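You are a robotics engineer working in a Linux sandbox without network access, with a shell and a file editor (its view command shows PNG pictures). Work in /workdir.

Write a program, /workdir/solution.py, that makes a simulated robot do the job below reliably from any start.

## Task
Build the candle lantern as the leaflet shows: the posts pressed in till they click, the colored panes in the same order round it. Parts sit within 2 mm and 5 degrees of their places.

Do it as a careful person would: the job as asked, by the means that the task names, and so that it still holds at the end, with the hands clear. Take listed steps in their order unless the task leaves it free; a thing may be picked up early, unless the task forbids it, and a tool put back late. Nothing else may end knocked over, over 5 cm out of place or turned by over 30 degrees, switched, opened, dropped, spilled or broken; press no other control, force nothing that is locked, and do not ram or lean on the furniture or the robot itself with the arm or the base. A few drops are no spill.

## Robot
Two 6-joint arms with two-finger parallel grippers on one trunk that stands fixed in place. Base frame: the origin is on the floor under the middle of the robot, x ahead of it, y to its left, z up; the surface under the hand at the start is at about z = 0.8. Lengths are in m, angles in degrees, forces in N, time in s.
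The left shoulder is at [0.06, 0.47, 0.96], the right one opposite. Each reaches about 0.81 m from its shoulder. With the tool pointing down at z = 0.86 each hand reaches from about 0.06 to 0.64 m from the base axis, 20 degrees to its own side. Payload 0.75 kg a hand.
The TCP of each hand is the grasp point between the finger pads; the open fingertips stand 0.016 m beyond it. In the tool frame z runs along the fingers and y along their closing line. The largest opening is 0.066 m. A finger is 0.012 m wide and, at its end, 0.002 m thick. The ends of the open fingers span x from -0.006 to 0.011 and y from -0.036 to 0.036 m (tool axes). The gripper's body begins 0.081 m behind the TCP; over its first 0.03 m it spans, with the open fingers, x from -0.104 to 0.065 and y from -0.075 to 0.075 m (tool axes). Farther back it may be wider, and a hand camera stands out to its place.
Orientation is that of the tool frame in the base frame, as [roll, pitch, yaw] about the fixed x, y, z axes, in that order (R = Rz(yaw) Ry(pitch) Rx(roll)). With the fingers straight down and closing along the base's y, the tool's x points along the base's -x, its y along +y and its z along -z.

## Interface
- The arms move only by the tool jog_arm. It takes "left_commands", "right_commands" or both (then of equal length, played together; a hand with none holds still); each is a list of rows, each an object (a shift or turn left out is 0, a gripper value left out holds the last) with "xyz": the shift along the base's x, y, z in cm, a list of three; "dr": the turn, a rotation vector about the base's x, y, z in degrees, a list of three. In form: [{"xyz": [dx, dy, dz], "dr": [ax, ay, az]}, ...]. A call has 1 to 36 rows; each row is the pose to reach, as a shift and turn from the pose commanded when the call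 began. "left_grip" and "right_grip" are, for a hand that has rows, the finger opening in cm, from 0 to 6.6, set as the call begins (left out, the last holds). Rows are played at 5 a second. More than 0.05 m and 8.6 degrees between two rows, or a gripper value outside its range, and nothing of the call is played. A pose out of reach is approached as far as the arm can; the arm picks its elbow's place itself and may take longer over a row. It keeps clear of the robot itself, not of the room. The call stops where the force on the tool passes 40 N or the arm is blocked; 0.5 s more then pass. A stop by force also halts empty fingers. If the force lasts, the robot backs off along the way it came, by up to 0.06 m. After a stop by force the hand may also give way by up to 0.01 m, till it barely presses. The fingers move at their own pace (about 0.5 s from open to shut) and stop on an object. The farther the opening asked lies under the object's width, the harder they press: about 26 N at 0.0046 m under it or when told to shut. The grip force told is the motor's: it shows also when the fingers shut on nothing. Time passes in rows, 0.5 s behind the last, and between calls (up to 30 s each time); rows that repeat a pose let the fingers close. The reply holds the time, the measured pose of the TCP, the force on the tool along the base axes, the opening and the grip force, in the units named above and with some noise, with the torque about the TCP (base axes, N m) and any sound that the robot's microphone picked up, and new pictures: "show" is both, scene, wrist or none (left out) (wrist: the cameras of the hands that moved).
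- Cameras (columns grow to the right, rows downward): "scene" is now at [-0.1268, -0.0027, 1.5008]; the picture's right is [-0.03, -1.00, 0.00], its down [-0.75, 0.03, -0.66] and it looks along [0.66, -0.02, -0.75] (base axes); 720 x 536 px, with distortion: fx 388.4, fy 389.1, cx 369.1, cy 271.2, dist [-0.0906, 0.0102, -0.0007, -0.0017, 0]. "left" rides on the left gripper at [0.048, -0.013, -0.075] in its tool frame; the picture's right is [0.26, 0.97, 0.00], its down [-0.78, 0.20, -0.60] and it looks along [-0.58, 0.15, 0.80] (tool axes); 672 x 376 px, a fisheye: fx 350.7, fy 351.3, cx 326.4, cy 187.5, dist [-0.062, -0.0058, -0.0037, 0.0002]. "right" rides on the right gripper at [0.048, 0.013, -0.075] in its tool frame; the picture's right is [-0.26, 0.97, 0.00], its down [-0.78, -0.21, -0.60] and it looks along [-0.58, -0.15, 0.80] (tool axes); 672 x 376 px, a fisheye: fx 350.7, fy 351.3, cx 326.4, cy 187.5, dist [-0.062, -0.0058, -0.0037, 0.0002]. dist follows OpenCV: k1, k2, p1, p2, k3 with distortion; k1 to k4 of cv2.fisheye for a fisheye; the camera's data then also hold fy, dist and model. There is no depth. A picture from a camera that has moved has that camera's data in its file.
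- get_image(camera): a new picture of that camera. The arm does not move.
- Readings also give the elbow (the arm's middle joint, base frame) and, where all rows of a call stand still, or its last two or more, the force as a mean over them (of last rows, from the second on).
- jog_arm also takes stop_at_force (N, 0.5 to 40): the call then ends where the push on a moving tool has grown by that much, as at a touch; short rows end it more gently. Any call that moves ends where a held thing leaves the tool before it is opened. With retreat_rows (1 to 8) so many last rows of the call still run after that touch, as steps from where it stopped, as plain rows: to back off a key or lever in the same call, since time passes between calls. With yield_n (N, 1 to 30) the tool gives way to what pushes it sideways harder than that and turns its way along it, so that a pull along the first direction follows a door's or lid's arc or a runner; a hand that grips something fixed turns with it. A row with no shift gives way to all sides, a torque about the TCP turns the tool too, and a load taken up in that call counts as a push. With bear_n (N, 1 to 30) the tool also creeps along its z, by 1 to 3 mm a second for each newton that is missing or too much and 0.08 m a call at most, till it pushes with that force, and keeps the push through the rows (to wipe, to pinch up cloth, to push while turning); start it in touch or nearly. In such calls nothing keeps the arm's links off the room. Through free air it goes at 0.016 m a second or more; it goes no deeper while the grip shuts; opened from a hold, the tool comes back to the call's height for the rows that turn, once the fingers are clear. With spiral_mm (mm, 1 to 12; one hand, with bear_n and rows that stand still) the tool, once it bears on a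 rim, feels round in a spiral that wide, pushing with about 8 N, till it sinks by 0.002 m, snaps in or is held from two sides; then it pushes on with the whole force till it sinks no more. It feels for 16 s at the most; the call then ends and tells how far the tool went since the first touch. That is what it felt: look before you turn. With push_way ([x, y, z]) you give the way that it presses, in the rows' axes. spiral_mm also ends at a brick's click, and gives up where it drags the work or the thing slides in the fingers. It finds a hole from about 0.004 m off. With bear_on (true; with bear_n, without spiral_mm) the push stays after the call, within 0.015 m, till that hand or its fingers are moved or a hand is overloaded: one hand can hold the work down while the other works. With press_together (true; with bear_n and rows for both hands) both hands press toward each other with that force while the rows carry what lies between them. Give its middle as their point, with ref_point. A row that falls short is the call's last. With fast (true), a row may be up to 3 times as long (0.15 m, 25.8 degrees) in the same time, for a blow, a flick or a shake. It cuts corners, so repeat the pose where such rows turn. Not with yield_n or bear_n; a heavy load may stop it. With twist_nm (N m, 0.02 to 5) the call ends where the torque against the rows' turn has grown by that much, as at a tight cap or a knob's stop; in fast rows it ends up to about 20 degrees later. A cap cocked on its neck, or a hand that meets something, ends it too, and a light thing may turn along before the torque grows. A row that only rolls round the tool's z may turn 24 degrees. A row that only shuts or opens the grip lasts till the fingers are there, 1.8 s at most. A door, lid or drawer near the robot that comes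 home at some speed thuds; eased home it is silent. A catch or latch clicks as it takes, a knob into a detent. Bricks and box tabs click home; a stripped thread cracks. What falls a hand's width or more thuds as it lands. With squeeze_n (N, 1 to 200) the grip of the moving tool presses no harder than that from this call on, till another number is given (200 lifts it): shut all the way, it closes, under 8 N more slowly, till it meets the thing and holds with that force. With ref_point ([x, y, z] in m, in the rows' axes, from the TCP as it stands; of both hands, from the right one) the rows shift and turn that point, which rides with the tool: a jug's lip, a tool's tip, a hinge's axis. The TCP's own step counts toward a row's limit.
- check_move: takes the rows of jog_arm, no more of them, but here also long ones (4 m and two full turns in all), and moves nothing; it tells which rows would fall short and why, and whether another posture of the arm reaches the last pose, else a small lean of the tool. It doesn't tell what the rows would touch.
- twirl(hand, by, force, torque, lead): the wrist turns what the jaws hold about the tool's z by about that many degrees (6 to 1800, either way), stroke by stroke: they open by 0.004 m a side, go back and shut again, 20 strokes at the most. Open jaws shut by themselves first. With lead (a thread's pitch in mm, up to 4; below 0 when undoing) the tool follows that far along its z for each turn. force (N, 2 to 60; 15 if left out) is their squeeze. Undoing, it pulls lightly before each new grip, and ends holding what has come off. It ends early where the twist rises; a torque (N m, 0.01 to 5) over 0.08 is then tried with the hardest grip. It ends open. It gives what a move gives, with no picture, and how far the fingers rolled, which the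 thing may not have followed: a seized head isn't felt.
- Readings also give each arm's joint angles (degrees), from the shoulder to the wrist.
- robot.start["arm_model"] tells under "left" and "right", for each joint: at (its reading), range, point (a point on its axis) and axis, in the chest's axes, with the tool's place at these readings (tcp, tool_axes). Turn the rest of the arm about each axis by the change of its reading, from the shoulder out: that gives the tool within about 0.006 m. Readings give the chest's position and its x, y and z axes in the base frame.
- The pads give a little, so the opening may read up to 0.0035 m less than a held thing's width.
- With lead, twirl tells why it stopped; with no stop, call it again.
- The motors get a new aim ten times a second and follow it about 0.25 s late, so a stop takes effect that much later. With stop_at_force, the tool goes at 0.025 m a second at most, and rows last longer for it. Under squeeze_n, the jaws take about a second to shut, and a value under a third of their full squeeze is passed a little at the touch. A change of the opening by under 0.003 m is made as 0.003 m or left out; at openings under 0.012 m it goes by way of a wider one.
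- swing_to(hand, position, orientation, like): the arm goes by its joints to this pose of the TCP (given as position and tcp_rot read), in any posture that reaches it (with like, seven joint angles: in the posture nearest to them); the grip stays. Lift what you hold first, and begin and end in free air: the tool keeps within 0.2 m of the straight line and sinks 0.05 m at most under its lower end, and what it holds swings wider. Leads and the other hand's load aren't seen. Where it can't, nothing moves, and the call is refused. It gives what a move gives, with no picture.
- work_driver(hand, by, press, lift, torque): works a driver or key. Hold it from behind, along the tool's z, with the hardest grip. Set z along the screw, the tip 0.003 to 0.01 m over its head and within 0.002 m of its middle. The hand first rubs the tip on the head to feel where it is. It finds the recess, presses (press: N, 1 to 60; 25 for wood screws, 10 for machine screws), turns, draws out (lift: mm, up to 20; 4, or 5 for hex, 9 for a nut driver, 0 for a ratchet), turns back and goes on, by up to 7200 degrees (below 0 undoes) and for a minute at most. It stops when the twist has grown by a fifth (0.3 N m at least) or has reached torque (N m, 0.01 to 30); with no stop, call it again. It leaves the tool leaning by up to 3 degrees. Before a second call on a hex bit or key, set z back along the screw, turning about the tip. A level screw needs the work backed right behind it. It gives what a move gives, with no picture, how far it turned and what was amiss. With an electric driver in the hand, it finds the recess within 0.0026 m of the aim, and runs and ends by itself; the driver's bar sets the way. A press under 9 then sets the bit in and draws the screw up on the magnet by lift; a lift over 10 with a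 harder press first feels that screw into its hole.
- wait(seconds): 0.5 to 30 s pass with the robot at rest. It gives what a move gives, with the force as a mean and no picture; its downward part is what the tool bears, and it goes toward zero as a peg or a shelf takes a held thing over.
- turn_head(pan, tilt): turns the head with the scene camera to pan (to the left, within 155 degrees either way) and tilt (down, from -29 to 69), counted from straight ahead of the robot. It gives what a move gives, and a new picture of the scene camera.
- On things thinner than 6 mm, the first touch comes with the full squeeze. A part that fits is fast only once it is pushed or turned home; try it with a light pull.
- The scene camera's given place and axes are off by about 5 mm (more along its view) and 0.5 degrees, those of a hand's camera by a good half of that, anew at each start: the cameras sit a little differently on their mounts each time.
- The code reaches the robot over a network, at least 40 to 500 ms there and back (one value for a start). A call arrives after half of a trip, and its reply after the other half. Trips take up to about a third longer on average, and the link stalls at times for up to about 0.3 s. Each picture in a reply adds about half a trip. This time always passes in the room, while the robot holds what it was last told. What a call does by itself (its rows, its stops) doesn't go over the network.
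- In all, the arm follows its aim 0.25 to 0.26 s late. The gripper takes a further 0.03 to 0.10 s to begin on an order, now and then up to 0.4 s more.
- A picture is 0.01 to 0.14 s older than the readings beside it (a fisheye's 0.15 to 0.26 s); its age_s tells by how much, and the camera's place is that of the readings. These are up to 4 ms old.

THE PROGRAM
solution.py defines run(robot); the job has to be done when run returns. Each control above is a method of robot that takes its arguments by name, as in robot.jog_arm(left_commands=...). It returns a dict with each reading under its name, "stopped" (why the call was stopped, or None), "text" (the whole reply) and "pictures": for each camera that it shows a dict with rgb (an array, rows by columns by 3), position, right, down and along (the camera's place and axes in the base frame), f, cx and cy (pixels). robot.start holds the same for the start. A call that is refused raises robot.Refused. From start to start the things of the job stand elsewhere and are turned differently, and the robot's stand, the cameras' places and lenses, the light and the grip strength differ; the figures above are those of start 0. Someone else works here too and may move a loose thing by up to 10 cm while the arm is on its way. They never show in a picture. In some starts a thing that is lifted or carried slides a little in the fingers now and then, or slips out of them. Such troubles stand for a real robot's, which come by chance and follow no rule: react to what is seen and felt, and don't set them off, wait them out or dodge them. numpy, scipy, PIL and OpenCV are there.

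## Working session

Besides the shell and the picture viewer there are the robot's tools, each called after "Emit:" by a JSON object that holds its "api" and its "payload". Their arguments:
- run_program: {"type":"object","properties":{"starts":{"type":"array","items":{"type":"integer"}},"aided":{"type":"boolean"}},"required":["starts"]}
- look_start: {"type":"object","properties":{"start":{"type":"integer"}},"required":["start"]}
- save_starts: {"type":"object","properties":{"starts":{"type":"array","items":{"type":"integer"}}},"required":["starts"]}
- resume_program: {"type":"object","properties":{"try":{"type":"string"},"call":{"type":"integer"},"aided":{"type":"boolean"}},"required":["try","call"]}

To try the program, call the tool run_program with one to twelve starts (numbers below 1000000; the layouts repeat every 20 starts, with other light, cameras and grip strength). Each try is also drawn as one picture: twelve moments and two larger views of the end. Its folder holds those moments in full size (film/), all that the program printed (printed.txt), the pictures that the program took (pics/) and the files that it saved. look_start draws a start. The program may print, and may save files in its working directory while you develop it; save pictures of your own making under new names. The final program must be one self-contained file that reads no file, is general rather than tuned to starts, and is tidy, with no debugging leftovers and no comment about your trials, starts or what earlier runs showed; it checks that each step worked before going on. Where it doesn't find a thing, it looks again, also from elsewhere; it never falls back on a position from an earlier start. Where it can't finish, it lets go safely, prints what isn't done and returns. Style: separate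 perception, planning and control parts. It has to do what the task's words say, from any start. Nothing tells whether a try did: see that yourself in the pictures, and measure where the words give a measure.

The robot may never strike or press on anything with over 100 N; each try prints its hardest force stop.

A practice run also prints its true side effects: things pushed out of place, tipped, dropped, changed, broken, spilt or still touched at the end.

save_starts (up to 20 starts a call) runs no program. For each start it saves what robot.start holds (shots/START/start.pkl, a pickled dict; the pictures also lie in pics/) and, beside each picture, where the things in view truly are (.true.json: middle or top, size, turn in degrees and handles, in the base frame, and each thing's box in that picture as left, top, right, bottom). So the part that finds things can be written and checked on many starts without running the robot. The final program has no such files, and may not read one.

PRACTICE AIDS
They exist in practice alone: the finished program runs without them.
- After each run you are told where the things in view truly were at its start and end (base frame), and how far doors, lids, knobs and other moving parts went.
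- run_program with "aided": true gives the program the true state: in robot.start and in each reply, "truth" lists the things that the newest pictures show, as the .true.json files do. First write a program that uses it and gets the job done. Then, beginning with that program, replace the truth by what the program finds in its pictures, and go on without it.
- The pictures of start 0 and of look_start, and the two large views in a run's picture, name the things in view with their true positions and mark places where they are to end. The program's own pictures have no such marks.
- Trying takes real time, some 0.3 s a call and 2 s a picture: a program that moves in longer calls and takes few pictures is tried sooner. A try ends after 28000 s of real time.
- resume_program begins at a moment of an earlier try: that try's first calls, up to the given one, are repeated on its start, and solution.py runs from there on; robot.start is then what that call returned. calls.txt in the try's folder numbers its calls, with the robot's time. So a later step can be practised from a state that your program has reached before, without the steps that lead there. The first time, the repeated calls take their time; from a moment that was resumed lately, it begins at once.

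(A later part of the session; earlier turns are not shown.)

```bash
cd /workdir; cat src/g_*.py
```

```text
# ======================================================================================
# Planning: the leaflet's steps, grips, routes, and where the lantern has to stand for them
# ======================================================================================

DOWN = turn(Y * np.pi)


def grip(along, height, tilt, roll=0):
    """The tool in a part's frame, from millimetres and degrees; it leans toward its camera, that is toward -x."""
    return shift(along * MM, 0, height * MM) @ turn(X * roll * DEG) @ turn(-Y * tilt * DEG) @ DOWN @ shift(x=-3 * MM)


@dataclass
class Kind:
    """How a kind of part is handled."""
    shape: Shape
    grips: list
    symmetry: int       # turns about its z axis that leave it alike
    width: float        # between the pads
    opening: float      # of the fingers on their way to it
    easy_tilt: float    # of the tool, up to which the part and its place stay well in view
    lift: float = 0.0   # that frees it from its rack
    depth: float = 0.0  # from the rim of its place down to its seat
    foot: float = 0.0   # height of the face that goes in first
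    half: float = 0.0   # half the length of that face
    play: float = 0.0   # to each side, in its place
    glide: float = 0.0  # how far it may slide down by itself where the fingers cannot follow
    covers: bool = False  # it hides the lantern from the camera of the hand that holds it
    clicks: bool = False  # it has to be pressed home
    rescues: tuple = ()   # grips that serve only to pick it up when it has fallen over
    postures: tuple = ()  # in which it may then be set down
    least_gap: float = 1 * MM  # between the gripper and other things

    @property
    def loose(self):
        """The opening that lets it go."""
        return self.width + 12 * MM

    def fallen(self):
        """The kind as it is handled to set it right."""
        return replace(self, grips=self.grips + list(self.rescues), opening=self.loose + 4 * MM, least_gap=-2 * MM)

    def fingers(self):
        """Points on the gripper as it holds the part and as it lets go."""
        return np.vstack([gripper_cloud(self.width), gripper_cloud(self.loose)])

    def turns(self):
        return np.array([turn(Z * 2 * np.pi * k / self.symmetry) for k in range(self.symmetry)])

    def holds(self):
        """Tool poses in the part's frame, by turn and grip."""
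        return self.turns()[:, None] @ np.array(self.grips)

    def awkwardness(self):
        """By grip: a cost for leaning, and for holding higher up than the first grip does."""
        return np.array([(lean_of(pose @ DOWN) / self.easy_tilt) ** 2 + max(0, (pose - self.grips[0])[2, 3]) / (5 * MM)
                         for pose in self.grips])


KINDS = {
    "plinth": Kind(PLINTH, [shift(y=side * 41 * MM) @ grip(-tilt / 5, 8 - tilt / 30, tilt)
                            for side in (-1, 1) for tilt in (0, 15, 30)], 4, 42 * MM, 58 * MM, 30 * DEG),
    "candle": Kind(CANDLE, [grip(0, 42, 0), grip(0, 42, 7), grip(0, 50, 0), grip(0, 50, 7), grip(0, 40, 15), grip(0, 40, 30),
                            grip(0, 38, 45), grip(-5, 32, 60), grip(-6, 35, 68)],
                   12, 37.5 * MM, 62 * MM, 30 * DEG, lift=15 * MM, depth=11 * MM, play=0.85 * MM,
                   rescues=(grip(-4, 26, 90), grip(-4, 26, 110)), postures=(CANDLE_LYING,)),
    "post": Kind(POST, [grip(0, 62, 0), grip(0, 45, 12), grip(0, 38, 24)],
                 4, 16 * MM, 42 * MM, 9 * DEG, lift=25 * MM, depth=10 * MM, foot=-10 * MM, half=4.5 * MM, play=0.35 * MM,
                 clicks=True, rescues=(grip(10, 70, -60), grip(10, 85, -75), grip(-10, 50, 90), grip(-10, 50, 110)),
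                 postures=(POST_STANDING, POST_LYING)),
    "pin": Kind(POST, [grip(0, 118, 0), grip(0, 118, 12), grip(0, 117, 24)], 4, 6 * MM, 26 * MM, 9 * DEG),
    "pane": Kind(PANE, [grip(-20, 86, 0), grip(-15, 86, 15), grip(-15, 87, 25), grip(-20, 88, 35), grip(-28, 86, 43)],
                 2, 3 * MM, 24 * MM, 28 * DEG, lift=25 * MM, depth=100 * MM, half=43 * MM, play=0.7 * MM, glide=20 * MM),
    "top": Kind(TOP, [grip(-10 if tilt == 0 else 0, 54 if roll == 0 else 52, tilt, roll) for tilt in (0, 15, 30, 45)
                      for roll in (0, -20, 20, -35, 35)],
                2, 14 * MM, 44 * MM, 30 * DEG, lift=15 * MM, depth=11 * MM, half=30 * MM, play=1.5 * MM, covers=True),
}


def kind_of(name):
    return KINDS[name.split()[-1]]


@dataclass(eq=False)
class Step:
    """A part, the hand that fits it and its seat in the lantern's frame."""
    name: str
    hand: str
    seat: np.ndarray
    any_side: bool = False  # the lantern still looks alike from all four sides

    @property
    def kind(self):
        return kind_of(self.name)


STEPS = [
    Step("candle", "left", shift(z=-11 * MM), any_side=True),
    Step("first post", "left", shift(48 * MM, 48 * MM), any_side=True),
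    Step("second post", "left", shift(48 * MM, -48 * MM)),
    Step("third post", "left", shift(-48 * MM, 48 * MM)),
    Step("fourth post", "left", shift(-48 * MM, -48 * MM)),
    Step("pink pane", "right", level(-48 * MM, 0, 0, 90 * DEG), any_side=True),
    Step("blue pane", "right", level(0, 48 * MM, 0, 0)),
    Step("green pane", "right", level(0, -48 * MM, 0, 0)),
    Step("yellow pane", "right", level(48 * MM, 0, 0, 90 * DEG)),
    Step("top", "right", shift(z=100 * MM)),
]


def gripper_cloud(opening):
    """Points on the fingers and, with a margin, on the gripper's body, in the tool's frame."""
    blade = FINGER_HULLS[0]
    ends = blade.points[np.unique(np.sort(blade.simplices[:, [[0, 1], [1, 2], [2, 0]]].reshape(-1, 2)), axis=0)]
    finger = np.vstack([*np.linspace(ends[:, 0], ends[:, 1], 7), FINGER_HULLS[1].points[::2]]) + Y * opening / 2
    body = np.mgrid[-108:70:16, -79:80:15.8, -109:-76:16].reshape(3, -1).T
    body = body[(body[:, 2] == -77) | (np.abs(body[:, 0] + 20) == 88) | (np.abs(body[:, 1]) > 78)]
    wrist = np.mgrid[-60:61:30, -60:61:30, -220:-120:30].reshape(3, -1).T
    return np.vstack([finger, finger * (1, -1, 1), body * MM, wrist * MM])


class Obstacles:
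    """Shapes at their poses, the table and, if the bench's frame is given, the clutter on it."""

    def __init__(self, items, bench=None):
        self.items = [(shape, inverse(pose)) for shape, pose in items]
        self.bench = bench

    def add(self, shape, pose):
        self.items.append((shape, inverse(pose)))

    def solid_gap(self, points):
        return min([points[:, 2].min() - TABLE] + [shape.distance(apply(view, points)) for shape, view in self.items])

    def clutter_gap(self, points):
        return np.inf if self.bench is None else CLUTTER.distance(apply(inverse(self.bench), points))

    def clearance(self, points):
        return min(self.solid_gap(points), self.clutter_gap(points))

    def crowding(self, tool, cloud, least_gap=1 * MM):
        """A cost that grows as the gripper comes near something; infinite where it leaves less than the least gap."""
        points = apply(tool, cloud)
        gap = self.solid_gap(points)
        if gap < least_gap:
            return np.inf
        return max(0.0, 1 - gap / (10 * MM)) ** 2 + max(0.0, 1 - self.clutter_gap(points) / (10 * MM))


def squares_gap(stands, pose, half):
    """The gap between the plinth, at each of the stands, and a rectangle on the table."""
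    local = inverse(level(*pose[:3, 3], yaw_of(pose))) @ stands
    centres, axes = local[:, :2, 3], local[:, :2, :2]
    along_rectangle = np.abs(centres) - half - PLINTH_HALF * np.abs(axes).sum(2)
    along_plinth = np.abs(np.einsum("ni,nij->nj", centres, axes)) - PLINTH_HALF - np.einsum("i,nij->nj", half, np.abs(axes))
    return np.maximum(along_rectangle.max(1), along_plinth.max(1))


class Planner:
    """Chooses grips, routes and stands from what is believed. It moves nothing."""

    HEADROOM, ROUTE_GAP, STAND_GAP, SAFE_HEIGHT = 16 * MM, 20 * MM, 8 * MM, 0.945
    SPARE, SLIDE_COST, BEARABLE_COST = 0.45, 2.0, 6.0
    SIGHT = np.array([-0.5, 0, 0.87])

    def __init__(self, belief):
        self.belief, self.linkages = belief, belief.linkages
        self.quarter, self.blur = np.eye(4), 0.0

    @property
    def lantern(self):
        return self.belief.pose("plinth") @ self.quarter

    @property
    def bench(self):
        """The frame midway between the mats, if they have been found."""
        return between(*map(self.belief.pose, MATS), 0.5) if MATS[0] in self.belief.bodies else None

    def seated(self):
        return self.belief.children("plinth")

    def lantern_top(self):
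        return max(apply(self.belief.pose(name), kind_of(name).shape.cloud())[:, 2].max() for name in ["plinth", *self.seated()])

    def obstacles(self, *without):
        parts = [(body.shape, self.belief.pose(name)) for name, body in self.belief.bodies.items()
                 if name not in without and body.parent not in HANDS]
        return Obstacles(parts, self.bench)

    def traffic(self, hand):
        """The obstacles to a hand, with the other hand and the room that it needs to set down what it holds."""
        obstacles, other = self.obstacles(), OTHER[hand]
        obstacles.add(GRIPPER_ROOM, self.belief.pose(other))
        for name, drop in itertools.product(self.belief.children(other), (0, 0.06, 0.12)):
            obstacles.add(GRIPPER_ROOM, raised(self.belief.pose(other), -drop))
            obstacles.add(kind_of(name).shape, raised(self.belief.pose(name), -drop))
        return obstacles

    def varied(self, costs):
        """After a failure the costs are blurred, so that the next try goes another way."""
        return costs + self.blur * self.belief.random.random(np.shape(costs))

    # Grips

    def hold_costs(self, hand, kind, pose, heights, obstacles, cloud):
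        """By turn and grip: the cost of holding a part from the lower to the upper height over this pose."""
        lower, upper = (raised(pose, height) @ kind.holds() for height in heights)
        costs = np.maximum(self.linkages[hand].strain(lower), self.linkages[hand].strain(upper))
        for index in zip(*np.nonzero(np.isfinite(costs))):
            costs[index] += obstacles.crowding(lower[index], cloud, kind.least_gap)
        return costs

    def pick_costs(self, step, kind=None, pose=None):
        kind, pose = kind or step.kind, self.belief.pose(step.name) if pose is None else pose
        return kind.awkwardness() + self.hold_costs(step.hand, kind, pose, (0, kind.lift), self.obstacles(step.name),
                                                    gripper_cloud(kind.opening))

    def as_held(self, step):
        """The part's kind with the one grip that it is held in."""
        return replace(step.kind, grips=[self.belief.relative(step.hand, step.name)], least_gap=-5 * MM)

    def held_badly(self, step):
        """Whether a part sits in the hand at an angle that none of its grips has."""
        held = self.belief.relative(step.hand, step.name)
        return min(gap_between(hold, held)[1] for hold in step.kind.holds().reshape(-1, 4, 4)) > 12 * DEG

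    def cheapest(self, kind, costs):
        best = np.unravel_index(self.varied(costs).argmin(), costs.shape)
        return kind.holds()[best] if np.isfinite(costs[best]) else None

    def choose_hold(self, step):
        """The tool's pose in the part's frame that serves best to take it and to fit it, or None."""
        kind, picks = step.kind, self.pick_costs(step)
        costs = picks + self.hold_costs(step.hand, kind, self.lantern @ step.seat, (kind.glide, kind.depth + self.HEADROOM),
                                        self.obstacles(step.name), kind.fingers()).min(0)
        return self.cheapest(kind, costs)

    def choose_push(self, step):
        """The tool's pose in a post's frame at which the fingertips stand on it, round its pin."""
        kind = KINDS["pin"]
        costs = kind.awkwardness() + self.hold_costs(step.hand, kind, self.belief.pose(step.name), (0, 0),
                                                     self.obstacles(step.name), kind.fingers())
        return self.cheapest(kind, costs)

    def choose_seat(self, step):
        """Among the turns of the seat that are alike: the best for the part as it is held, or None."""
        kind = self.as_held(step)
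        costs = self.hold_costs(step.hand, kind, self.lantern @ step.seat, (kind.glide, kind.depth + self.HEADROOM / 2),
                                self.obstacles(), kind.fingers())[:, 0]
        return self.quarter @ step.seat @ kind.turns()[costs.argmin()] if np.isfinite(costs.min()) else None

    def rests(self, step):
        """Free poses on the front of the posts' mat for a fallen part, each with the cost of taking it from there."""
        kind, obstacles, rests = step.kind.fallen(), self.obstacles(step.name, *MATS), []
        for y, yaw, posture in itertools.product((-0.09, 0, 0.09), range(0, 360, 30), kind.postures):
            rest = self.belief.pose(MATS[0]) @ level(-0.04, y, 0, yaw * DEG) @ posture
            if obstacles.solid_gap(apply(raised(rest, 20 * MM), kind.shape.cloud())) > 25 * MM:
                rests.append((rest, self.pick_costs(step, kind, rest).min()))
        return rests

    def rest_costs(self, step, kind, rests):
        """By rest, turn and grip: the cost of leaving a part there."""
        obstacles, cloud = self.obstacles(step.name), kind.fingers()
        return np.array([onward + self.hold_costs(step.hand, kind, rest, (0, kind.lift), obstacles, cloud)
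                         for rest, onward in rests]).reshape(len(rests), kind.symmetry, len(kind.grips))

    def choose_rescue(self, step, rests):
        """The hold by which a fallen part is best taken to one of the rests, or None."""
        kind = replace(step.kind.fallen(), grips=step.kind.rescues)
        picks = self.hold_costs(step.hand, kind, self.belief.pose(step.name), (0, kind.lift), self.obstacles(step.name),
                                gripper_cloud(kind.opening))
        return self.cheapest(kind, picks + self.rest_costs(step, kind, rests).min((0, 1), initial=np.inf))

    def choose_rest(self, step, rests):
        """The pose in which a fallen part, as it is held, is best set down."""
        kind = self.as_held(step)
        costs = self.varied(self.rest_costs(step, kind, rests)[..., 0])
        rest, turning = np.unravel_index(costs.argmin(), costs.shape)
        return rests[rest][0] @ kind.turns()[turning] if np.isfinite(costs.min()) else None

    def release_height(self, kind, tool):
        """How far over this pose the fingers have to stay."""
        obstacles, cloud, highest = self.obstacles(), kind.fingers(), 1.4 * kind.glide
        return next((height for height in np.arange(0, highest, 2 * MM)
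                     if obstacles.solid_gap(apply(raised(tool, height), cloud)) > 2 * MM), highest)

    def dip_offsets(self, step, seat, pattern):
        """A search pattern, given outward from the shoulder and across in units of the play, in the seat's frame."""
        outward = unit(apply(inverse(self.belief.pose("plinth") @ seat), self.linkages[step.hand].shoulder)[:2] * -1)
        offsets = step.kind.play * pattern @ np.array([outward, outward[::-1] * (-1, 1)])
        return offsets[np.linalg.norm(offsets, axis=1) < 2 * MM]

    def as_gripped(self, hand, name, hold):
        """A part's pose in the tool's frame once the pads have squared and centred it."""
        step = step_of(self.belief.relative(name, hand) @ hold)
        return nudge(step * (1, 0, 1, 0, 1, 0)) @ inverse(hold)

    def neighbours(self, name):
        """The loose parts nearest to a part; they help to tell it from its like."""
        place = self.belief.pose(name)[:3, 3]
        gaps = {other: np.linalg.norm(self.belief.pose(other)[:3, 3] - place)
                for other in self.belief.children(None) if other not in (name, *MATS)}
        return [other for other in sorted(gaps, key=gaps.get)[:2] if gaps[other] < 0.12]

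    # Routes

    def within_reach(self, hand, tool, pivot):
        """The pose, leaned toward the shoulder about the pivot as far as elbow and wrist require."""
        axis = unit(np.cross(pivot - self.linkages[hand].shoulder, Z))
        leaned = np.array([shift(*pivot) @ turn(axis * angle) @ shift(*-pivot) @ tool
                           for angle in np.arange(0, 80, 2) * DEG])
        joints = self.linkages[hand].solve(leaned)
        return leaned[np.argmax((joints[:, 2] > Linkage.LOW[2] + 2 * DEG) & (joints[:, 4] < Linkage.HIGH[4] - 2 * DEG))]

    def load(self, hand, opening):
        """Points on the gripper and on what it holds, in the tool's frame."""
        held = [apply(self.belief.relative(name, hand), body.shape.cloud())
                for name, body in self.belief.bodies.items() if body.parent == hand]
        return np.vstack([gripper_cloud(opening), *held])

    def route(self, hand, goal, opening):
        """Tool poses that lead up, across and down to the goal, no higher than it takes, and the gap that they leave."""
        linkage, cloud, obstacles = self.linkages[hand], self.load(hand, opening), self.traffic(hand)

        def climb(tool, height):
            points = apply(tool, cloud)
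            lowest = points[points[:, 2].argmin()]
            rises = np.linspace(0, max(0, height - lowest[2]), 2 + int(max(0, height - lowest[2]) / (25 * MM)))
            return [self.within_reach(hand, raised(tool, rise), lowest + Z * rise) for rise in rises]

        routes = []
        for height in np.arange(0.8, 1.03, 0.03):
            up, down = climb(self.belief.pose(hand), height), climb(goal, height)
            first, last = linkage.solve(up[-1]), linkage.solve(down[-1])
            count = 2 + int(np.max(np.abs(last - first) / (np.array([3, 3, 5, 6, 6, 6.5]) * DEG)))
            across = [linkage.tool(joints) for joints in np.linspace(first, last, count)]
            gap = min(obstacles.clearance(apply(tool, cloud)) for tool in across)
            routes.append((up[1:] + across + down[::-1], gap))
            if gap > self.ROUTE_GAP:
                break
        return max(routes, key=lambda route: route[1])

    def viewpoints(self, hand, target):
        """Tool poses, the best first, from which the hand's camera sees the target between the open fingers.

        They keep over the tallest part, wherever that may stand. Beside a working hand, those across its view are best.
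        """
        linkage, eye, other = self.linkages[hand], self.belief.mounts[hand][:3, 3], OTHER[hand]
        heading, obstacles = np.arctan2(*(target - linkage.shoulder)[1::-1]), self.traffic(hand)
        cloud, views = gripper_cloud(66 * MM), []
        for yaw, tilt, distance in itertools.product(range(-80, 81, 20), range(0, 51, 10), (0.23, 0.27, 0.31, 0.35, 0.4)):
            rotation = turn(Z * (heading + yaw * DEG)) @ turn(-Y * tilt * DEG) @ DOWN
            tool = posed(rotation, target - apply(rotation, eye * (1, 0, 1) + distance * self.SIGHT))
            cost = linkage.strain(tool) + 10 * distance + (yaw / 60) ** 2
            if self.belief.children(other):
                cost += ((tilt - 25) / 15) ** 2 + 1.5 * (tool[:3, 1] @ self.belief.pose(other)[:3, 1]) ** 2
            else:
                cost += (tilt / 30) ** 2
            points = apply(tool, cloud)
            if np.isfinite(cost) and points[:, 2].min() > self.SAFE_HEIGHT and obstacles.clearance(points) > self.ROUTE_GAP:
                views.append((self.varied(cost), tool))
        return (tool for _, tool in sorted(views, key=lambda view: view[0]))

    # Stands

    def stand_costs(self, steps, stands, spare):
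        """By step and stand of the lantern: the cost of the best way to do the step."""
        costs = []
        for step in steps:
            kind, linkage = step.kind, self.linkages[step.hand]
            earlier = Obstacles([(PLINTH, self.lantern)] + [(other.kind.shape, self.lantern @ other.seat)
                                                            for other in STEPS[:STEPS.index(step)]])
            if self.belief.children(step.hand) == [step.name]:
                kind, picks = self.as_held(step), 0
            else:
                picks = self.pick_costs(step).min(0) if step.name in self.belief.bodies else kind.awkwardness()
            cloud, holds = kind.fingers(), raised(step.seat, kind.glide) @ kind.holds()
            fixed = picks + np.array([[earlier.crowding(self.lantern @ hold, cloud) for hold in row] for row in holds])
            tools = stands[:, None] @ holds[np.isfinite(fixed)]
            strain = np.maximum(linkage.strain(tools, spare),
                                linkage.strain(raised(tools, kind.depth + self.HEADROOM - kind.glide), spare))
            costs.append(np.min(strain + fixed[np.isfinite(fixed)], axis=1, initial=np.inf))
        return np.array(costs)

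    @staticmethod
    def merits(costs):
        """For each stand: the worth of the steps that it serves in a row, less their costs."""
        served = np.cumprod(np.isfinite(costs), axis=0).astype(bool)
        worth = np.r_[100, np.full(len(costs) - 1, 8)][:, None]
        return np.where(served, np.maximum(worth - costs, 0), 0).sum(0)

    def stand_gaps(self, stands):
        """How far the lantern would be from the loose things and from the ends of the known table."""
        local = inverse(self.bench) @ stands
        depth, extent = local[:, 0, 3], PLINTH_HALF * np.abs(local[:, 0, :2]).sum(1)
        gaps = [depth - extent + 115 * MM, 125 * MM - depth - extent]
        for name in set(self.belief.children(None)) - {"plinth"}:
            pose = self.belief.pose(name)
            flat = level(*pose[:3, 3], yaw_of(pose))
            points = apply(inverse(flat) @ pose, self.belief.bodies[name].shape.cloud())[:, :2]
            gaps.append(squares_gap(stands, flat @ shift(*(points.min(0) + points.max(0)) / 2), np.ptp(points, 0) / 2))
        return np.min(gaps, axis=0)

    def free_stands(self, yaws):
        """Stands between the mats, a centimetre apart."""
        places = apply(self.bench, np.mgrid[-0.06:0.061:0.01, -0.1:0.101:0.01, 0:1].reshape(3, -1).T)
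        stands = np.array([level(x, y, PLINTH_TOP, yaw) for yaw in yaws for x, y, _ in places])
        return stands[self.stand_gaps(stands) > self.STAND_GAP]

    def choose_quarter(self, steps):
        """While the lantern is alike from all sides, names its sides as suits the coming steps best."""
        if steps[0].any_side:
            quarters = KINDS["plinth"].turns()
            self.quarter = quarters[self.merits(self.stand_costs(steps, self.belief.pose("plinth") @ quarters, 0.1)).argmax()]

    def better_stand(self, steps):
        """Where the lantern should be slid for the coming steps, or None if it may stay."""
        self.choose_quarter(steps)
        now = self.lantern
        costs = self.stand_costs(steps, now[None], 0.1)
        if costs[0, 0] < self.BEARABLE_COST and not steps[0].any_side:
            return None
        stands = self.free_stands(yaw_of(now) + np.arange(0, 360, 7.5) * DEG)
        turns = wrap(np.arctan2(stands[:, 1, 0], stands[:, 0, 0]) - yaw_of(now), (90 if steps[0].any_side else 360) * DEG)
        effort = self.SLIDE_COST + np.abs(turns) / (90 * DEG) + np.linalg.norm(stands[:, :2, 3] - now[:2, 3], axis=1) / 0.1
        for spare in (self.SPARE, self.SPARE / 2):
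            gains = self.merits(self.stand_costs(steps, stands, spare)) - effort - self.merits(costs)
            if gains.max(initial=0) > 0:
                return level(*stands[gains.argmax(), :3, 3], yaw_of(now) + turns[gains.argmax()])
        return None

    def slide_path(self, goal, turning):
        """Stands on the way to the goal; where a turning corner needs room, the way gives it."""
        now = self.lantern
        count = 2 + int(max(abs(turning) / (6 * DEG), np.linalg.norm(goal[:2, 3] - now[:2, 3]) / 0.012))
        steps = np.array([shift(x, y) for x, y in np.mgrid[-0.04:0.041:0.004, -0.06:0.061:0.004].reshape(2, -1).T])
        path = [now]
        for share in np.linspace(0, 1, count)[1:]:
            stands = steps @ level(*(now + share * (goal - now))[:3, 3], yaw_of(now) + share * turning)
            lack = np.maximum(0, self.STAND_GAP - self.stand_gaps(stands))
            path.append(stands[np.argmin(np.linalg.norm(steps[:, :2, 3], axis=1) + 5 * lack)])

    def choose_stroke(self, goal, favourite):
        """Hand, handle, hold and stands of the stroke that slides the lantern farthest toward the goal."""
        seated, strokes, free = self.seated(), [], [hand for hand in HANDS if not self.belief.children(hand)]
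        turning = wrap(yaw_of(goal) - yaw_of(self.lantern))
        for way in [turning] + [turning - np.sign(turning) * 2 * np.pi] * int(abs(turning) > 150 * DEG):
            path = self.slide_path(goal, way)
            for hand, name in itertools.product(free, seated or ["plinth"]):
                kind = kind_of(name)
                holds = kind.holds().reshape(-1, 4, 4)
                tools = (path @ inverse(self.lantern) @ self.belief.pose(name))[:, None] @ holds
                strain = self.linkages[hand].strain(tools, 0.15)
                reached = np.cumprod(np.isfinite(strain), axis=0).astype(bool)
                for index in np.nonzero(reached[1])[0]:
                    count = reached[:, index].sum()
                    cost = (strain[:count, index].max() + np.tile(kind.awkwardness(), kind.symmetry)[index]
                            + 2 * (hand != favourite) + {"pane": 4, "candle": 8}.get(name.split()[-1], 0))
                    strokes.append((cost + 12 * (1 - count / len(path)) + 4 * (count < len(path)), hand, name,
                                    holds[index], path[:count], tools[:count, index]))
        loose = self.obstacles("plinth", *seated)
        for _, hand, name, hold, stands, tools in sorted(strokes, key=lambda stroke: stroke[0]):
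            cloud = gripper_cloud(kind_of(name).opening)
            if (np.isfinite(self.obstacles(name).crowding(tools[0], cloud))
                    and all(np.isfinite(loose.crowding(tool, cloud)) for tool in tools)):
                return hand, name, hold, stands
        return None
```

```bash
cd /workdir; cat src/m_*.py
```

```text
# ======================================================================================
# Control: soft, sticky joints are brought to the poses that the belief asks for
# ======================================================================================

def read_pose(reply, hand):
    rotation = Rotation.from_euler("xyz", reply[f"{hand}_tcp_rot"], degrees=True).as_matrix()
    return posed(rotation, reply[f"{hand}_position"])


class Mishap(Exception):
    """Something went wrong that another try may put right."""


class Rig:
    """The link to the robot: every reply updates the readings that the belief builds on."""

    def __init__(self, robot):
        self.robot, self.reply, self.sounds = robot, robot.start, []
        self.belief = Belief({hand: inverse(read_pose(robot.start, hand)) @ Picture(robot.start["pictures"][hand]).pose
                              for hand in HANDS})
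        self.take(robot.start)
        self.arms = {hand: Arm(self, hand) for hand in HANDS}

    def take(self, reply):
        if reply.get("heard"):
            self.sounds.append(str(reply["heard"]))
        for hand in HANDS:
            if f"{hand}_position" in reply:
                self.reply, self.belief.newly_read = reply, True
                self.belief.joints[hand] = self.belief.linkages[hand].solve(read_pose(reply, hand))
                self.belief.openings[hand] = reply[f"{hand}_width"]
        return reply

    def call(self, control, **arguments):
        try:
            return self.take(getattr(self.robot, control)(**arguments))
        except self.robot.Refused as refusal:
            raise Mishap(f"the robot refused a call ({refusal})") from None

    def picture(self, camera):
        return Picture(self.call("get_image", camera=camera)["pictures"][camera])

    def head_picture(self, pan, tilt):
        return Picture(self.call("turn_head", pan=pan, tilt=tilt)["pictures"]["scene"])

    def heard(self, sound):
        return any(sound in text for text in self.sounds)


class Arm:
    """One arm. A joint stops short of its command by its friction band and sags under gravity."""

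    BAND = np.array([0.24, 0.70, 0.47, 0.18, 0.15, 0.35]) * DEG
    SAG = np.array([0.11, 0.11, 0.11, 0.9, 0.7, 0.9]) * DEG
    GIVE = np.array([0.22, 0.22, 0.26, 1.2, 1.0, 1.2]) * DEG
    MASSES = ((1.3, 1, (0.03, 0, 0.15)), (1.0, 2, (0, 0, 0.17)), (1.1, 5, (0, 0, 0.09)))
    ROW_SHIFT, ROW_TURN, ROWS = 0.036, 7 * DEG, 36

    def __init__(self, rig, hand):
        self.rig, self.hand, self.belief = rig, hand, rig.belief
        self.linkage = rig.belief.linkages[hand]
        self.aim = read_pose(rig.reply, hand)

    @property
    def joints(self):
        return self.belief.joints[self.hand]

    @property
    def command(self):
        return self.linkage.solve(self.aim)

    @property
    def tool(self):
        return self.belief.pose(self.hand)

    @property
    def opening(self):
        return self.belief.openings[self.hand]

    @property
    def force(self):
        return np.array(self.rig.reply[f"{self.hand}_contact_force"])

    def joints_for(self, pose):
        """The readings at which the tool is truly at this pose."""
        play = nudge(self.belief.mean[self.belief.blocks[self.hand, "play"]])
        return self.linkage.solve(pose @ inverse(play)) - self.belief.offsets(self.hand)

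    def resting(self, joints):
        """The command that holds these joint angles in the middle of the friction bands."""
        frames, torque = self.linkage.frames(joints), np.zeros(6)
        for mass, link, centre in self.MASSES:
            torque[:link + 1] -= 9.8 * mass * self.linkage.jacobian(joints, apply(frames[link], centre))[2, :link + 1]
        return joints - self.SAG * torque

    def play(self, commands, grip=None, may_stop=False, **options):
        """Plays joint commands as rows and keeps track of the commanded pose."""
        poses = []
        for command in commands:
            pose, last = self.linkage.tool(command), poses[-1] if poses else self.aim
            distance, angle = gap_between(last, pose)
            count = int(max(distance / 0.048, angle / (8.3 * DEG))) + 1
            poses += [between(last, pose, (k + 1) / count) for k in range(count)]
        if grip is not None:
            options[f"{self.hand}_grip"] = float(np.clip(grip * 100, 0, 6.6))
        for first in range(0, len(poses), self.ROWS):
            part = poses[first:first + self.ROWS]
            rows = [{"xyz": (100 * (pose - self.aim)[:3, 3]).tolist(),
                     "dr": (step_of(pose @ inverse(self.aim))[3:] / DEG).tolist()} for pose in part]
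            reply = self.rig.call("jog_arm", **{f"{self.hand}_commands": rows}, **options)
            self.aim = part[-1]
            trouble = reply["stopped"] or next((key for key in reply if "out of reach" in key), None)
            if trouble:
                self.aim = read_pose(reply, self.hand)
                note('STOPPED', reply["text"])
                if may_stop:
                    break
                raise Mishap(f"the {self.hand} arm was stopped: {trouble}")
        return reply

    def follow(self, route, dwell=2, **options):
        """Leads the joints along a route of readings, each command ahead by the friction band."""
        route = np.array([self.joints, *route])
        lead, commands = np.zeros(6), []
        for before, joints in zip(route, route[1:]):
            lead = np.clip(lead + 8 * (joints - before), -self.BAND, self.BAND)
            commands.append(self.resting(joints) + lead)
        return self.play(commands + commands[-1:] * dwell + [self.resting(route[-1])], **options)

    def move(self, *poses, stride=ROW_SHIFT, **options):
        """Moves the tool along straight lines through the poses."""
        stops, route = [self.tool, *poses], []
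        for start, end in zip(stops, poses):
            distance, angle = gap_between(start, end)
            count = int(max(distance / stride, angle / self.ROW_TURN)) + 1
            route += [self.joints_for(between(start, end, (k + 1) / count)) for k in range(count)]
        return self.follow(route, **options)

    def relax(self):
        return self.follow([self.joints], dwell=0)

    def press(self, point, force):
        """Commands a straight downward push at a point on the tool."""
        torque = -force * self.linkage.jacobian(self.joints, point)[2]
        end = self.resting(self.joints) + self.GIVE * torque + self.BAND * np.tanh(torque)
        return self.play([*np.linspace(self.command, end, 5)[1:], end, end], may_stop=True)

    def grip(self, opening, **options):
        return self.play([self.command] * 4, grip=opening, **options)

    def anchor(self):
        """Gives the arm a command that is known exactly, by way of a swing to where it stands."""
        pose = self.linkage.tool(self.resting(self.joints))
        self.rig.call("swing_to", hand=self.hand, position=pose[:3, 3].tolist(),
                      orientation=Rotation.from_matrix(pose[:3, :3]).as_euler("xyz", degrees=True).tolist())
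        self.aim = pose

    def look(self, *names):
        return self.belief.observe(self.hand, self.rig.picture(self.hand), names)


class Descent:
    """Brings a point on the tool down on a spot to within a fraction of a millimetre.

    Shoulder, elbow and wrist pitch always arrive sliding the same way, so their lag repeats and is learnt.
    The other joints stick while those move; they are stepped, or for the pan crept, till they are right.
    """

    LIFTING = np.array([0, 1, 1, 0, 1, 0], bool)
    RUN_UP = np.array([0, 0.6, 1, 0, 1, 0]) * DEG
    LEAST_STEP = {3: 0.7 * DEG, 5: 0.25 * DEG}
    BREAKAWAY, PAN_LAG, PAN_GAIN = 0.48 * DEG, 0.25 * DEG, 7
    WEIGHTS = np.array([1, 1, 1, 0.05, 0.05, 0.05])

    def __init__(self, arm):
        self.arm, self.trim, self.landings = arm, np.zeros(6), 0
        self.goal = self.way = self.senses = self.height = None

    def rates(self, point, twist, free):
        """Changes of the free joints that best give a shift of the point and a turn."""
        rates = np.zeros(6)
        slopes = self.arm.linkage.jacobian(self.arm.joints, point)[:, free]
        rates[free] = np.linalg.lstsq(slopes * self.WEIGHTS[:, None], twist * self.WEIGHTS, rcond=None)[0]
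        return rates

    def aim(self, tool, point):
        """Finds the readings that put the point where this tool pose has it; joints nearly right stay."""
        joints = self.arm.joints
        self.way = self.rates(point, -np.eye(6)[2], self.LIFTING)
        if self.senses is None:
            self.senses = self.LIFTING * np.where(self.way * 10 * MM < -0.15 * DEG, -1, 1)
        miss = self.arm.joints_for(tool) - joints
        twist = self.arm.linkage.jacobian(joints, point) @ miss
        free = np.ones(6, bool)
        for joint, least in self.LEAST_STEP.items():
            free[joint] = abs(miss[joint]) > least
            miss = self.rates(point, twist, free)
        self.goal = joints + miss

    def stuck_miss(self, point, half):
        """How far the joints that stick keep the point, and the ends of an edge through it, from the goal."""
        twist = self.arm.linkage.jacobian(self.arm.joints, point) @ (~self.LIFTING * (self.goal - self.arm.joints))
        return np.linalg.norm(twist[:2]) + half * abs(twist[5])

    def commands(self, heights, sense=1, run_up=0.0, steady=False):
        """Commands for these heights over the spot, on the way down (sense 1) or up (sense -1)."""
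        pan, roll = (self.goal - self.arm.joints)[[0, 5]]
        lead = sense * self.senses * self.arm.BAND
        lead[0] = np.clip((self.PAN_GAIN - 1) * pan, -self.PAN_LAG, self.PAN_LAG)
        lead[5] = np.sign(roll) * max(0, self.BREAKAWAY - abs(roll))
        if steady:
            lead[0] = np.clip(lead[0] + pan, -self.PAN_LAG, self.PAN_LAG) - pan
        extra = self.senses * np.maximum(0, self.RUN_UP - self.senses * self.way * 10 * MM)
        return [self.arm.resting(self.goal - height * self.way - share * extra) + lead + self.trim
                for height, share in zip(heights, np.broadcast_to(run_up, len(heights)))]

    def hover(self, height):
        """Backs off and comes down to this height over the spot."""
        shares, self.height = np.array([2 / 3, 1 / 3, 0, 0]), height
        self.arm.play(self.commands([height + 10 * MM] * 2, -1, 1.0) + self.commands(height + 10 * MM * shares, 1, shares))

    def learn(self):
        """Takes the lag of the lifting joints from a hover."""
        self.landings += 1
        self.trim += self.LIFTING * (self.goal - self.height * self.way - self.arm.joints) / (self.landings + 0.4)

    def sink(self, distance):
        """Goes on down from the last height."""
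        heights = self.height - distance * np.array([0.2, 0.4, 0.6, 0.8, 1, 1])
        self.height = heights[-1]
        self.arm.play(self.commands(heights, steady=True))
```

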